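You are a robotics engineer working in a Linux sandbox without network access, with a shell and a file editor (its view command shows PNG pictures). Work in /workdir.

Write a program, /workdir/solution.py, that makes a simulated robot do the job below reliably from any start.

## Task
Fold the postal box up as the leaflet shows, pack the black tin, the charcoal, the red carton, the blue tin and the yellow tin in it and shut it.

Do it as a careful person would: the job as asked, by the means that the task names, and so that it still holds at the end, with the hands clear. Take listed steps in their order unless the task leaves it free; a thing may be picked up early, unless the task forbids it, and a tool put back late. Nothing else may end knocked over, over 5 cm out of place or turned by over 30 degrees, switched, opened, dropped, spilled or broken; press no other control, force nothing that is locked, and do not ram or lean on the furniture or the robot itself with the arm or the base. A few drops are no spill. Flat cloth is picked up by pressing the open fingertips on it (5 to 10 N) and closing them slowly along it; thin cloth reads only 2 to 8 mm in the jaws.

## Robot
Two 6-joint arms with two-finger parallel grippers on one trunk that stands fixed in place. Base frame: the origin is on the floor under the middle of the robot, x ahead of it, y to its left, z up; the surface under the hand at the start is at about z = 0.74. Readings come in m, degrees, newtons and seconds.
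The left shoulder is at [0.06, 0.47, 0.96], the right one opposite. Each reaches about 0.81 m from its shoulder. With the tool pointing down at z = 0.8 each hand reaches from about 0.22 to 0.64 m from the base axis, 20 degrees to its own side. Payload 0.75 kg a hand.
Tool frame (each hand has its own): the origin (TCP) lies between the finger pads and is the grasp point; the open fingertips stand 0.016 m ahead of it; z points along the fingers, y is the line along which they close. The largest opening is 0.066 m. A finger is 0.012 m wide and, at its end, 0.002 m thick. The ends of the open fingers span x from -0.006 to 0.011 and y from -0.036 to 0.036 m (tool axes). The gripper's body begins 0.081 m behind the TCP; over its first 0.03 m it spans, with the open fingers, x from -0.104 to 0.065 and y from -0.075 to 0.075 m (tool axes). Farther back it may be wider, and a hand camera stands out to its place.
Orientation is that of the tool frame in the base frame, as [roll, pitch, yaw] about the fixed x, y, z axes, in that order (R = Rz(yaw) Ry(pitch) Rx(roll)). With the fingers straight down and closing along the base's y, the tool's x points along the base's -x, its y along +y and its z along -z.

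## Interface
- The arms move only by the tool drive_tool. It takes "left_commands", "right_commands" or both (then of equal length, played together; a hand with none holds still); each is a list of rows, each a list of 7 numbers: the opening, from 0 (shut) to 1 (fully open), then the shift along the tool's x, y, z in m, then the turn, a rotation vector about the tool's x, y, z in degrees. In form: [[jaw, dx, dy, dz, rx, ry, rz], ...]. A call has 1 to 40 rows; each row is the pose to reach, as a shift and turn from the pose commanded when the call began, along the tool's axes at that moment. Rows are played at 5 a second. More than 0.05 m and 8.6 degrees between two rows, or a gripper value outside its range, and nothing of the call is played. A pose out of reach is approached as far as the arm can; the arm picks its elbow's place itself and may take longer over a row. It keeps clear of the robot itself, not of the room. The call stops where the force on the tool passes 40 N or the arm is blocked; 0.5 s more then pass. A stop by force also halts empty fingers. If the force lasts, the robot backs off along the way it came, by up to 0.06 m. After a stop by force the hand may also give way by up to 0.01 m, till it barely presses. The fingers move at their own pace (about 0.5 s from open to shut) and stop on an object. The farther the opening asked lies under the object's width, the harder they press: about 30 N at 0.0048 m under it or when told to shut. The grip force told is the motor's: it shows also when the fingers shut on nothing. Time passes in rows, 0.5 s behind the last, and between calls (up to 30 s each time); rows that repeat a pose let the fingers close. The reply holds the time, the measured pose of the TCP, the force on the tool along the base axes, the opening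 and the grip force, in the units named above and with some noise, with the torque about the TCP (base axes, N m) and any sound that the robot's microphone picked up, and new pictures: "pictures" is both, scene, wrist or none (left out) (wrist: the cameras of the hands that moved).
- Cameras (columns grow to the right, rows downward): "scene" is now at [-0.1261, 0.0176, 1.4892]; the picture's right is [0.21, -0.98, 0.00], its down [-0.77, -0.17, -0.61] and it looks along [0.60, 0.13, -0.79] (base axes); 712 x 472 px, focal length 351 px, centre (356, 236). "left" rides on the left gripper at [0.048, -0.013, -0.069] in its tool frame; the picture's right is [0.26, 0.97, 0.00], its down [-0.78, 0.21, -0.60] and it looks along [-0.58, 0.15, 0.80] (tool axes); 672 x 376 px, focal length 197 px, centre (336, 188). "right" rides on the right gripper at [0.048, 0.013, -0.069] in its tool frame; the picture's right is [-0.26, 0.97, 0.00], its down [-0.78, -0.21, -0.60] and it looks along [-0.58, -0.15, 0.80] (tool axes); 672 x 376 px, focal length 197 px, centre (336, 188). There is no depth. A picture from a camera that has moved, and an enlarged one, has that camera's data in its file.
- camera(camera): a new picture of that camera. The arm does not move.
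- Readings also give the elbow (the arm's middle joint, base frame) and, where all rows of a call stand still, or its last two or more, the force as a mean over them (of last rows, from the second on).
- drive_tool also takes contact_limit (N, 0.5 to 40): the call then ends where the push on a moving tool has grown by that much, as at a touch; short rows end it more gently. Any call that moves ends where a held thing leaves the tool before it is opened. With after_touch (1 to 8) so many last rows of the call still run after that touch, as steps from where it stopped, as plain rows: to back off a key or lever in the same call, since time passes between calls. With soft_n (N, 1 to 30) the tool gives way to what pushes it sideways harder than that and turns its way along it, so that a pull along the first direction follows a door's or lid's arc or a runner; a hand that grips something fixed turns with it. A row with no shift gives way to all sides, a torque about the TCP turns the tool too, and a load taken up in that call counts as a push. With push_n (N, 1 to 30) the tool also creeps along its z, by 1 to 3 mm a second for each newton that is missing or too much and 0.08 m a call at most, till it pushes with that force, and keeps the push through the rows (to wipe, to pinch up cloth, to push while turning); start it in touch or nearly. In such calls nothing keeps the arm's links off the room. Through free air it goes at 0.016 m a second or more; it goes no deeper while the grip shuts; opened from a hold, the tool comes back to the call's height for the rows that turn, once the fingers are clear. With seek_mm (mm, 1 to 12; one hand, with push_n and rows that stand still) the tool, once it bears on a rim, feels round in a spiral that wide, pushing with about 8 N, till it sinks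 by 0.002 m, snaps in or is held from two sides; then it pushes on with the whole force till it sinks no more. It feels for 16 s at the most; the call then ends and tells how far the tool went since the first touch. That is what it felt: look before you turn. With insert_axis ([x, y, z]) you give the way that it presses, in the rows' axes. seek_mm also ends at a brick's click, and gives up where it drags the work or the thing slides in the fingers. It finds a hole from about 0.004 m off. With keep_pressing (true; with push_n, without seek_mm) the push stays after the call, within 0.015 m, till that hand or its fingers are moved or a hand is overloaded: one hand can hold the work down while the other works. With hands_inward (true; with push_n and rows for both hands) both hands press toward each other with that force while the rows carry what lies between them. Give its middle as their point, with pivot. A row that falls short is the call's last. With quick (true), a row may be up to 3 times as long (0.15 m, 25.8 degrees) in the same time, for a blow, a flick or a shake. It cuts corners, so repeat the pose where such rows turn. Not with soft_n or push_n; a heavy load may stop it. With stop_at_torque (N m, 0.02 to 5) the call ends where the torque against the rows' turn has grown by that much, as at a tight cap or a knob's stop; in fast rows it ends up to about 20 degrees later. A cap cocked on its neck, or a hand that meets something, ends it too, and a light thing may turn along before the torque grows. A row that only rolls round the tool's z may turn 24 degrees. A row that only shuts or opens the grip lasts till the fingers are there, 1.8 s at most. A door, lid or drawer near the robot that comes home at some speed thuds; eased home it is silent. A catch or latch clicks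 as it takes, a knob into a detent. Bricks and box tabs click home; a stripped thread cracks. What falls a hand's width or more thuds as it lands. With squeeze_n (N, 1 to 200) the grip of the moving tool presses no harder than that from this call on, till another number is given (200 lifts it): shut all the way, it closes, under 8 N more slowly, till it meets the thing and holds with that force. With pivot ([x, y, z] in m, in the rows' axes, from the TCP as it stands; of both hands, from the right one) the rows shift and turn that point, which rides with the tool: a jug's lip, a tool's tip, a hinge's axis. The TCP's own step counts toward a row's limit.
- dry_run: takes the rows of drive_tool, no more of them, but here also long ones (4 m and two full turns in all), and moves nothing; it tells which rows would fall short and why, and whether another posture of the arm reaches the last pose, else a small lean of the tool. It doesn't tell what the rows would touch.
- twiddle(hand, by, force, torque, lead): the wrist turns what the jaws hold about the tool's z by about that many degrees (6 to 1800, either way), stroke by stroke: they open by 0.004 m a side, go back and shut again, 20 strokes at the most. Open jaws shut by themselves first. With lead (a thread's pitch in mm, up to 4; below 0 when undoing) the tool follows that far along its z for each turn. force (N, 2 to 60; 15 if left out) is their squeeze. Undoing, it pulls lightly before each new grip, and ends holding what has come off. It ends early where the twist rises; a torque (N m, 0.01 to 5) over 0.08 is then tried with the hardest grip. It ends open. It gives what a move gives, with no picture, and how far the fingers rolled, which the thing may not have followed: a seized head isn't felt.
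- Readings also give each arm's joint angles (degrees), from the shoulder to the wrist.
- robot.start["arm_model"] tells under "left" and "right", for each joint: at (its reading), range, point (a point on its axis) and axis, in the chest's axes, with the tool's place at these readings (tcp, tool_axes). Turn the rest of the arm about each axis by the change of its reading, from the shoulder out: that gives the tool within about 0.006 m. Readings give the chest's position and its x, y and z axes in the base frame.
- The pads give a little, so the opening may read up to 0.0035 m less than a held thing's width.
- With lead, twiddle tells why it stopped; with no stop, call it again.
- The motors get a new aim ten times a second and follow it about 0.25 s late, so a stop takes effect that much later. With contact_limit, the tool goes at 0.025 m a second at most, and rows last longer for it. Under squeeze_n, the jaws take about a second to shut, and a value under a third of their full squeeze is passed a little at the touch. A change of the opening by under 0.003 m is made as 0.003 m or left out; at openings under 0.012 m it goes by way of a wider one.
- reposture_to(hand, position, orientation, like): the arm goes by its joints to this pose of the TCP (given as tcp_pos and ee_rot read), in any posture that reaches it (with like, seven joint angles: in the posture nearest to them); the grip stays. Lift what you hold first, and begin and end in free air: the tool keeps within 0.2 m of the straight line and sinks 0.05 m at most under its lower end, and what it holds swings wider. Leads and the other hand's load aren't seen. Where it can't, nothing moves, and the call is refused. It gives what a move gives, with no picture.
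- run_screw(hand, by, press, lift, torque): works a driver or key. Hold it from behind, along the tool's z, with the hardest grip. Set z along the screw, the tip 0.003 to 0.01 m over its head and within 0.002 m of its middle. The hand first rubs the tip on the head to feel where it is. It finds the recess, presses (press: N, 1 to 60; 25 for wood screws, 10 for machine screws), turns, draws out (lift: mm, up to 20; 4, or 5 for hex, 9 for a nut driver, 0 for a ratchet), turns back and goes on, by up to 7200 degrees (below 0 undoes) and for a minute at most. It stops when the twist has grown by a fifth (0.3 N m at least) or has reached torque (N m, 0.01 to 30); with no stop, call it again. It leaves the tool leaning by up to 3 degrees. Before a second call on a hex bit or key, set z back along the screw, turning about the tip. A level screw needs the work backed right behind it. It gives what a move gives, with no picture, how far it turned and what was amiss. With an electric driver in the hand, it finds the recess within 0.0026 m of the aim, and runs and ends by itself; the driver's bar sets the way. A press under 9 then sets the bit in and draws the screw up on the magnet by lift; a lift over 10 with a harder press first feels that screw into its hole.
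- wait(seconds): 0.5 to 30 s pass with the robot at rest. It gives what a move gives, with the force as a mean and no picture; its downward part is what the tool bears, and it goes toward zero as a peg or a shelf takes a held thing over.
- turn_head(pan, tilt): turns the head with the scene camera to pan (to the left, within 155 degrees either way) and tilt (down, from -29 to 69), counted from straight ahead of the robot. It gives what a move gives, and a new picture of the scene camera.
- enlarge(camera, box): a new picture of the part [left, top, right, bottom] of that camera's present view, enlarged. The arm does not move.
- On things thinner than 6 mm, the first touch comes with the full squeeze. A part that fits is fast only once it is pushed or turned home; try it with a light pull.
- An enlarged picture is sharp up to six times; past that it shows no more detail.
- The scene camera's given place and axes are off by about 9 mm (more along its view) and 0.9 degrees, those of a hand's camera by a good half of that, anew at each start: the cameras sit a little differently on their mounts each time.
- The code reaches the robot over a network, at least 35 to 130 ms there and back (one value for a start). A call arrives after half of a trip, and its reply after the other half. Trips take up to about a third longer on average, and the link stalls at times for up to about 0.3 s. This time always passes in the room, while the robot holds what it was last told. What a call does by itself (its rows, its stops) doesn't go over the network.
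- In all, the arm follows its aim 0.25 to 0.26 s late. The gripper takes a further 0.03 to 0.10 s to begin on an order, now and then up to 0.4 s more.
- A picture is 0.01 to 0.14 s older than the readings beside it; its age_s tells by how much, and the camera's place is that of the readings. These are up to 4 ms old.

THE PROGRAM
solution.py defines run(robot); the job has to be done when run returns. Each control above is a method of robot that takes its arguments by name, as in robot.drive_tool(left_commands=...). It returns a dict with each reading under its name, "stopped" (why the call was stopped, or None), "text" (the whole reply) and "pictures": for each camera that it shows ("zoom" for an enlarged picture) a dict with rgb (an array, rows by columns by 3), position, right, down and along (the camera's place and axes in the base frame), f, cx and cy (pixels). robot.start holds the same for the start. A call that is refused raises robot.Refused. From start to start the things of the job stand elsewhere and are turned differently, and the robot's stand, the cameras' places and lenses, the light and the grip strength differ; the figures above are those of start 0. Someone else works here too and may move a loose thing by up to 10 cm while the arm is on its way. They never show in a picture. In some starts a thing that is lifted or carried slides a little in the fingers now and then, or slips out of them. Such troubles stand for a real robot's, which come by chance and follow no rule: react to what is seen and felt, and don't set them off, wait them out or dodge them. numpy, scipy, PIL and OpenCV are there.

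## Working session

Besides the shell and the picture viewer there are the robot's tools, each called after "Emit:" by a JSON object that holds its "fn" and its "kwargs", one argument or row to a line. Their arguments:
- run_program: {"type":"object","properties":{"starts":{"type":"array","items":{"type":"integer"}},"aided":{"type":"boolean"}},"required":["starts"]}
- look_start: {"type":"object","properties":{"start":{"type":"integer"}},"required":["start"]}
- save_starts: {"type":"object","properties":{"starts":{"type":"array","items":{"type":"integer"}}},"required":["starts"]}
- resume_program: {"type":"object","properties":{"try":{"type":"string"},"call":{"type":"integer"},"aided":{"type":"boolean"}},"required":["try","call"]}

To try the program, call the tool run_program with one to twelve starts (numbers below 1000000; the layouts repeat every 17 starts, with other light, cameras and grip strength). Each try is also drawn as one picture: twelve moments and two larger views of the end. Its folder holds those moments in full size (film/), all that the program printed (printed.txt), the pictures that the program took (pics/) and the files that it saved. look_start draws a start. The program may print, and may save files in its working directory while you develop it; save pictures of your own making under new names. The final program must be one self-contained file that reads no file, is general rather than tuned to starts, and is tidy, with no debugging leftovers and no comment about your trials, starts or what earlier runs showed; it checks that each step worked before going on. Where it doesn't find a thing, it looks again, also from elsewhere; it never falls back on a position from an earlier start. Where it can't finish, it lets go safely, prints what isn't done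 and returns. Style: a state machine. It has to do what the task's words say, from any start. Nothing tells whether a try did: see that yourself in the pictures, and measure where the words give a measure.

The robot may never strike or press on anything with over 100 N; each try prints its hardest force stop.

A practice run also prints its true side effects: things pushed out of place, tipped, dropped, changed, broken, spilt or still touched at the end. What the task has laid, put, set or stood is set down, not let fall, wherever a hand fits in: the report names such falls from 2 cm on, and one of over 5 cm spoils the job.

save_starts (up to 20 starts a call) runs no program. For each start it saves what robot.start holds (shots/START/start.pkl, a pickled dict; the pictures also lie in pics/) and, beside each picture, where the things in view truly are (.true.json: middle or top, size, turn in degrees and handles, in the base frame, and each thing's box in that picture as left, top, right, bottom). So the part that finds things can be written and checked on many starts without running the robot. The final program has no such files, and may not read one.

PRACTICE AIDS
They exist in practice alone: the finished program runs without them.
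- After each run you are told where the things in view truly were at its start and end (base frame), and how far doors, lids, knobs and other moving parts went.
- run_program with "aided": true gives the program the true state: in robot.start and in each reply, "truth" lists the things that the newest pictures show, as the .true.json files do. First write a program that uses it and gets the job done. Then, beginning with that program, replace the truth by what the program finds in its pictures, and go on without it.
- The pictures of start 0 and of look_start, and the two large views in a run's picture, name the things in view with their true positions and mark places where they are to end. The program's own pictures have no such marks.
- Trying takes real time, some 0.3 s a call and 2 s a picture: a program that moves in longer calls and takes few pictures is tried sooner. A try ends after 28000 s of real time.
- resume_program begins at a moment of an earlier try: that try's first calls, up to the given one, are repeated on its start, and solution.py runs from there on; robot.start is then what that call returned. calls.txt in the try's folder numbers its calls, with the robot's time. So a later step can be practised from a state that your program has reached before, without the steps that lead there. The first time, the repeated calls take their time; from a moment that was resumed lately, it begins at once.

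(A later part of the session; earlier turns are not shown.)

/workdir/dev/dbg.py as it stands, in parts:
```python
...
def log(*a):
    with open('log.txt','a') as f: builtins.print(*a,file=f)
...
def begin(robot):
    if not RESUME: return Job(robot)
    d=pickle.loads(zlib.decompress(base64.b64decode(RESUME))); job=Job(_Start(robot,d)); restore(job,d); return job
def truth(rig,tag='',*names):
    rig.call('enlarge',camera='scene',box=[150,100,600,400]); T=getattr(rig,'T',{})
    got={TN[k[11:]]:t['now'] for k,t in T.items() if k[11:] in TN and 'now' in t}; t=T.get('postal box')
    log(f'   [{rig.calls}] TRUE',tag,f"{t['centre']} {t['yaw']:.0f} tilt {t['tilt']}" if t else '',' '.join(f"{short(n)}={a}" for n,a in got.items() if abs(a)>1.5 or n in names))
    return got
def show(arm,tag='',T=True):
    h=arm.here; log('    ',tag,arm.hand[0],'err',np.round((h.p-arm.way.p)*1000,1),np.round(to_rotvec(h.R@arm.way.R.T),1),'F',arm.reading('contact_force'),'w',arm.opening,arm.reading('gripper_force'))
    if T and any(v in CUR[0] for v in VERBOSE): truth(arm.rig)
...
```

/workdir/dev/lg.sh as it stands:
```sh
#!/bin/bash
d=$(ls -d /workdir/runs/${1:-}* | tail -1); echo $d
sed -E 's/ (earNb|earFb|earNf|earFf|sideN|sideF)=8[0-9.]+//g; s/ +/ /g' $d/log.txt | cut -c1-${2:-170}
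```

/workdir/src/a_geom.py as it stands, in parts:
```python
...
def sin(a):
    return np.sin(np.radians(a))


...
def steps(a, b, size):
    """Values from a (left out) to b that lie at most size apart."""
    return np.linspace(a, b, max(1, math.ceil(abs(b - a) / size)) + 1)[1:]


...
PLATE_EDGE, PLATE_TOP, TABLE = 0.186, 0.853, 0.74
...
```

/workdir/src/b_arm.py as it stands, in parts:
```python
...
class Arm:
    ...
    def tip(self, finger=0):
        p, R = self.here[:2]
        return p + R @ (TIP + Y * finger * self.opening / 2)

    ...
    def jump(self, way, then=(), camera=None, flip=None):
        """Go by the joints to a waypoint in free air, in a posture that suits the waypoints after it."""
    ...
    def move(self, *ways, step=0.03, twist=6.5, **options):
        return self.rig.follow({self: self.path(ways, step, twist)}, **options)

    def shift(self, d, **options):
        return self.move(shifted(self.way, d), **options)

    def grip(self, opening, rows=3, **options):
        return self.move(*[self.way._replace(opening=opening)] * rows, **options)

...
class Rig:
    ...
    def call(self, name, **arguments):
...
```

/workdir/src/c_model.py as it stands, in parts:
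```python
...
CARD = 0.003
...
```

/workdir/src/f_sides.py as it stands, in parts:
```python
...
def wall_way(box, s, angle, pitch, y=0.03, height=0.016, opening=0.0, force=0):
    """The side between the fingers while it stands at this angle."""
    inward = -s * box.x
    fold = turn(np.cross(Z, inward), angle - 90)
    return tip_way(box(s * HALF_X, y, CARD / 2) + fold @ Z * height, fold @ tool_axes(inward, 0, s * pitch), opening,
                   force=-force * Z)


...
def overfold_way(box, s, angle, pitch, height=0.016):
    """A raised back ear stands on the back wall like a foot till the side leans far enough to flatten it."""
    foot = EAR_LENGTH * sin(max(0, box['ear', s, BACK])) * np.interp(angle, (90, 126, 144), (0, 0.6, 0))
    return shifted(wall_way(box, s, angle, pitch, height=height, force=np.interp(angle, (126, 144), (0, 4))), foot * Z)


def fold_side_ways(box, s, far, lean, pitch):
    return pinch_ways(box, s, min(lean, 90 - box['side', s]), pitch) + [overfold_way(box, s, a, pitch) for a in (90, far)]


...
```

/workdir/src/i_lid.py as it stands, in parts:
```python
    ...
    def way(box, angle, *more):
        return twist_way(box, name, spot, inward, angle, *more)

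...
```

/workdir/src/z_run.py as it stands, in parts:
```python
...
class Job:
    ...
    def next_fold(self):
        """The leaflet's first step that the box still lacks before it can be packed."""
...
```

Emit:
{"fn": "resume_program", "kwargs": {
  "try": "077_start34",
  "call": 313,
  "aided": true
}}

```text
start 34: the program ran to its end; ended at 581 s after 27 calls; force stops 0; side effects: post box roll is still touched; post box inner is still touched; post box left side is still touched; picture: runs/078_start34/film.png
truly, at the start (base frame, m): postal box middle [0.397, -0.122, 0.741], turned 153.0 degrees; black tin middle [0.518, 0.158, 0.758], turned -79.0 degrees; postal box inside top [0.397, -0.123, 0.743], turned 153.0 degrees; charcoal middle [0.443, 0.153, 0.758], turned -87.0 degrees; red carton middle [0.378, 0.149, 0.757], turned -93.0 degrees; blue tin middle [0.311, 0.18, 0.758], turned -86.0 degrees; yellow tin middle [0.286, 0.108, 0.758], turned -86.0 degrees; postal box right side middle [0.289, -0.068, 0.741], turned to 0.0 degrees (shut 90.0, open 0.0); order board middle [0.398, 0.15, 0.744], turned -86.0 degrees; picture ledge middle [0.455, 0.272, 0.748], turned 0.0 degrees; postal box right back ear middle [0.243, -0.162, 0.741], turned to 0.0 degrees (shut 90.0, open 0.0); postal box right front ear middle [0.338, 0.028, 0.741], turned to -0.0 degrees (shut 90.0, open 0.0); top rail middle [0.3, 0.35, 0.746], turned -90.0 degrees; easel upright middle [0.456, 0.363, 0.749], turned -90.0 degrees; postal box back wall middle [0.35, -0.216, 0.741], turned to -0.0 degrees (shut 90.0, open 0.0); postal box front wall middle [0.445, -0.027, 0.741], turned to -0.0 degrees (shut 90.0, open 0.0)
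truly, at the end (base frame, m): postal box middle [0.404, -0.106, 0.741], turned -180.0 degrees; black tin middle [0.518, 0.16, 0.758], turned -79.0 degrees; postal box inside top [0.404, -0.108, 0.743], turned -180.0 degrees; charcoal middle [0.443, 0.155, 0.758], turned -87.0 degrees; red carton middle [0.378, 0.15, 0.757], turned -93.0 degrees; blue tin middle [0.311, 0.182, 0.758], turned -86.0 degrees; yellow tin middle [0.285, 0.11, 0.758], turned -86.0 degrees; postal box wall top middle [0.404, -0.027, 0.793], turned to 27.8 degrees (shut 90.0, open 0.0); postal box left side middle [0.502, -0.106, 0.766], turned to 86.8 degrees (shut 90.0, open 0.0); postal box inner wall middle [0.404, -0.051, 0.787], turned to 80.8 degrees (shut 90.0, open 0.0); postal box front wall middle [0.404, -0.025, 0.766], turned to 91.2 degrees (shut 90.0, open 0.0); postal box right front ear middle [0.334, -0.035, 0.768], turned to 102.5 degrees (shut 90.0, open 0.0); postal box left back ear middle [0.476, -0.187, 0.767], turned to 83.3 degrees (shut 90.0, open 0.0); postal box right side middle [0.306, -0.107, 0.766], turned to 85.2 degrees (shut 90.0, open 0.0); postal box back wall middle [0.405, -0.212, 0.742], turned to 0.2 degrees (shut 90.0, open 0.0); postal box right back ear middle [0.333, -0.189, 0.768], turned to 81.7 degrees (shut 90.0, open 0.0)
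truly, parts that move: postal box right side turns from 90 (shut) to 0 (open) degrees: 0 at the start, -0.8 to 142.4 on the way, 85.2 at the end; postal box right back ear turns from 90 (shut) to 0 (open) degrees: 0 at the start, -15.9 to 142 on the way, 81.7 at the end; postal box right front ear turns from 90 (shut) to 0 (open) degrees: -0 at the start, -13.1 to 136.9 on the way, 102.5 at the end; postal box back wall turns from 90 (shut) to 0 (open) degrees: -0 at the start, -1.2 to 0.8 on the way, 0.2 at the end; postal box front wall turns from 90 (shut) to 0 (open) degrees: -0 at the start, -3.4 to 91.8 on the way, 91.2 at the end; postal box lid flap turns from 90 (shut) to 0 (open) degrees: 0 at the start, 0 to 0 on the way, 0 at the end; postal box left lid wing turns from 90 (shut) to 0 (open) degrees: 0 at the start, 0 to 1.1 on the way, 1 at the end; postal box lid turns from 90 (shut) to 0 (open) degrees: -0 at the start, -0.4 to 0.9 on the way, 0.1 at the end
```

```bash
cd /workdir && bash dev/lg.sh 078 200
```

```text
/workdir/runs/078_start34
(-1, 0.03, 15) 52.68052235137332 54.530152493210885 0.0
 [314] TRUE start [0.4, -0.103, 0.742] 180 tilt 0 
 (66, 56, 3, 2) tip1 [ 17.7 -79.6 75.6] l err [-2.7 -0.3 -3. ] [0.5 0.7 0.2] F [-5.9, 12.3, 0.4] w 0.0333 0.1
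 [322] TRUE [0.402, -0.104, 0.741] 180 tilt 0 sideF=78.5 inner=1.5 top=61.7 front=65.8
 (78, 66, 6, 5) tip1 [ 17.3 -59. 67.5] l err [-2.3 0.6 -2.6] [0.2 0.3 0. ] F [-2.7, 9.3, 5.6] w 0.0551 0.7
 [324] TRUE [0.402, -0.104, 0.741] 180 tilt 0 sideF=78.7 inner=4.8 top=72.3 front=75.7 earFf=90.9
 (88, 80, 10, 8) tip1 [ 17.3 -41.6 58.1] l err [-2.2 -3.1 4.2] [-0.8 -0.1 -0.1] F [-3.2, 6.2, 14.5] w 0.0639 1.9
 [326] TRUE [0.402, -0.104, 0.741] 180 tilt 0 top=68.6 inner=10.5 front=91.3 earNf=106.3 earFf=112.9
 (90, 90, 13, 11) tip1 [ 16.9 -40.4 54.2] l err [-1.9 -2.3 10.3] [-0.6 -0.2 -0.1] F [-10.6, 17.0, 22.9] w 0.0605 0.1
 [328] TRUE [0.402, -0.104, 0.741] 180 tilt 0 top=64.6 inner=21.6 front=91.8 earNf=106.7 earFf=114.3
 (90, 92, 24, 12) tip1 [ 16.9 -41.1 52.1] l err [-1.9 -3.2 15.3] [-1.2 -0.2 0.1] F [-10.2, 9.8, 23.6] w 0.0452 2.0
 [330] TRUE [0.402, -0.104, 0.741] 180 tilt 0 top=66.6 inner=23.4 front=91.2 earNf=103.1 earFf=114.5
 (90, 90, 38, 9) tip1 [ 16.1 -42.4 51.1] l err [-1.3 -4.1 19.9] [-1.1 -0.3 0.1] F [-15.8, 19.0, 26.2] w 0.0381 13.2
 [332] TRUE [0.403, -0.104, 0.741] 180 tilt 0 top=66.8 inner=25.3 front=91.0 earNf=100.6 earFf=114.5
 (90, 86, 54, 6) tip1 [ 15.6 -43.2 49.9] l err [-0.8 -6.5 23.1] [-1.9 -0.7 0.2] F [-13.1, 21.7, 22.6] w 0.0357 25.4
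 [334] TRUE [0.403, -0.105, 0.741] -180 tilt 0 top=63.9 inner=31.0 front=91.1 earNf=101.2 earFf=114.4
 (90, 80, 70, 4) tip1 [ 15.4 -45.6 48.2] l err [-0.7 -7.8 24.4] [-2. -1.1 0.2] F [-13.5, 21.2, 22.9] w 0.0326 32.2
 [336] TRUE [0.404, -0.105, 0.741] -180 tilt 0 top=42.4 inner=60.5 front=91.3 earNf=105.5 earFf=111.6
 (90, 74, 88, 2) tip1 [ 15. -47.2 47.7] l err [ -0.4 -10.1 26.6] [-2.4 -1.1 0.2] F [-11.1, 17.4, 19.3] w 0.0309 27.9
 [338] TRUE [0.404, -0.106, 0.741] -180 tilt 0 top=35.8 inner=70.0 front=91.2 earNf=104.2 earFf=109.9
 (90, 70, 104, 0) tip1 [ 13.8 -55. 49.8] l err [ 0.7 -10.2 30.1] [-2.6 -1.5 0.4] F [-1.3, -4.8, 13.1] w 0.0218 31.3
 [340] TRUE [0.404, -0.106, 0.741] -180 tilt 0 top=27.8 inner=80.8 front=91.2 earNf=102.5 earFf=107.4
```

```bash
cd /workdir; bash dev/lg.sh 077_start34 150 | sed -n '/calibr\|agree/,$p' | grep -B3 -A3 "held" | head -48; cat > dev/u2.py <<'E'
@guarded
def run(robot):
    job=begin(robot); rig=job.rig; box=rig.box; arm=rig.right
    step=job.next_fold(); log(step.name); s,far,lean,pitch=step.plan(rig,box); log(s,far,lean,pitch)
    ways = fold_side_ways(box, s, far, lean, pitch)
    arm.jump(ways[0], ways[1:], camera=box.y)
    arm.move(*ways[:7], step=0.015)
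    arm.move(*ways[7:-2])
    arm.grip(0, 4)
    start = max(90 - lean, box['side', s])
    height = max(0.016, (arm.tip()[2] - TABLE - CARD / 2) / sin(start)); log(height)
    arm.move(*[overfold_way(box, s, a, pitch, height) for a in steps(start, 143, 2.5)])
    for a in (145,148,151,154,157):
        arm.move(*[overfold_way(box, s, a, pitch, height)]*2); show(arm,a); truth(rig)
    rig.call('wait', seconds=5)
    arm.move(*[wall_way(box, s, a, pitch, height=height) for a in steps(157, 92, 6)])
    arm.grip(0.024)
    arm.shift(0.03 * Z - 0.04 * arm.way.R[:, 2]); truth(rig)
E
ls runs/077_start34/ck* | head -12 | xargs -n1 basename | tr '\n' ' '
```

```text
[123] survey t=138.4 true [0.399, -0.119] 154, est [ 0.392 -0.123] 153.7, sideF=/31
[123] == fold raise the far side
 deep r err [ 1.5 0.7 -0.1] [ 0. -0.1 -0.1] F [2.0, -0.1, 4.0] w 0.0228 0.0
 [126] TEXT stopped in row 10 (right hand): the held thing left the tool; the commanded pose is now the measured one
 [127] TEXT stopped (right hand): the held thing left the tool; the commanded pose is now the measured one
 pinched r err [ 2.9 -0.4 -1.8] [ 0.4 0.2 -0.5] F [9.7, 4.3, 0.7] w 0.002 33.3
 held r err [ 0.8 -0.1 -2.1] [ 0.4 0.3 -0. ] F [6.0, 3.2, -0.4] w 0.002 33.0
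[136] survey t=169.8 true [0.397, -0.119] 154, est [ 0.39 -0.123] 154.0, sideF=/53
[136] == fold fold the far side up
 deep r err [-1.2 -1.9 -4.3] [-0.1 0.3 0.1] F [-3.7, -2.9, 2.8] w 0.0139 0.0
 pinched r err [ 1. -1. -1.3] [-0.1 -0.1 -0.1] F [14.6, 4.4, -5.5] w 0.0017 32.8
 held r err [-0.8 -2.6 -0.4] [ 0.3 0.4 -0.7] F [-2.2, -8.8, 13.2] w 0.0024 32.8
[147] survey t=201.3 true [0.397, -0.118] 154, est [ 0.39 -0.123] 154.1, sideF=/84, earFb=/2
[147] == fold lift the back ear of the near side
[147] == move_box lift the back ear of the near side
--
[179] survey t=265.8 true [0.454, -0.176] -174, est [ 0.446 -0.18 ] -174.2, sideN=/37
[179] == fold raise the near side
 deep r err [ 0.6 0.5 -0.7] [ 0.1 0.1 -0.2] F [-3.0, -3.0, 4.5] w 0.0218 0.1
 [182] TEXT stopped in row 6 (right hand): the held thing left the tool; the commanded pose is now the measured one
 [183] TEXT stopped (right hand): the held thing left the tool; the commanded pose is now the measured one
 pinched r err [-0.8 0.9 0.8] [-0.3 -0. 0.5] F [-10.1, -8.9, 18.1] w 0.002 28.3
 held r err [-0.6 0.4 -2.7] [-0.2 0.1 0.6] F [-3.6, -0.8, 8.8] w 0.002 28.7
[192] survey t=297.0 true [0.455, -0.177] -174, est [ 0.447 -0.181] -173.9, sideN=/58
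[192] == fold fold the near side up
 deep r err [ 0.2 1.2 -0.4] [ 0.1 -0.2 0.3] F [-4.8, -3.2, 4.7] w 0.0109 0.0
 pinched r err [0.9 0.6 0.5] [ 0.1 -0.2 -0. ] F [5.2, 6.3, -5.0] w 0.002 29.1
 held r err [ 1.2 -0.3 0.2] [-0. -0.2 0.1] F [-5.9, -2.6, 8.6] w 0.002 28.8
[203] survey t=328.7 true [0.456, -0.177] -173, est [ 0.448 -0.18 ] -173.7, sideN=/86, earNb=/-0
[203] == fold fold in the near back ear
 twisted r err [-0.8 -2.9 -0.1] [-0.4 -0. 0. ] F [4.7, 0.7, -5.7] w 0.0017 32.6
ck_0100_decide.pkl ck_0113_decide.pkl ck_0123_decide.pkl ck_0136_decide.pkl ck_0147_decide.pkl ck_0156_decide.pkl ck_0169_decide.pkl ck_0179_decide.pkl ck_0192_decide.pkl ck_0203_decide.pkl ck_0222_decide.pkl ck_0241_decide.pkl 
```

```bash
cd /workdir; wc -l src/*; ls dev
```

```text
   132 src/a_geom.py
   394 src/b_arm.py
   227 src/c_model.py
   309 src/d_see.py
   149 src/e_sight.py
   187 src/f_sides.py
    79 src/g_ears.py
   171 src/h_front.py
   150 src/i_lid.py
   126 src/j_pack.py
    91 src/k_shut.py
    97 src/l_move.py
   228 src/z_run.py
  2340 total
ba.py
c1.py
c2.py
c3.py
camerr.py
dbg.py
e1.py
e10.py
e11.py
e12.py
e13.py
e14.py
e15.py
e16.py
e2.py
e3.py
e4.py
e5.py
e6.py
e7.py
e8.py
e9.py
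f1.py
fake.py
full.py
g1.py
g2.py
g3.py
g4.py
g5.py
g6.py
g7.py
h1.py
kin.py
lg.sh
lib0.py
m1.py
m2.py
m3.py
m4.py
m5.py
m6.py
m7.py
m8.py
mk.py
mk.sh
mont.py
off.py
old_front.txt
ov.py
plot.py
rect.py
rig1.py
s1.py
s2.py
s3.py
see.py
sim.py
simall.sh
t1.py
t2.py
u1.py
u2.py
```

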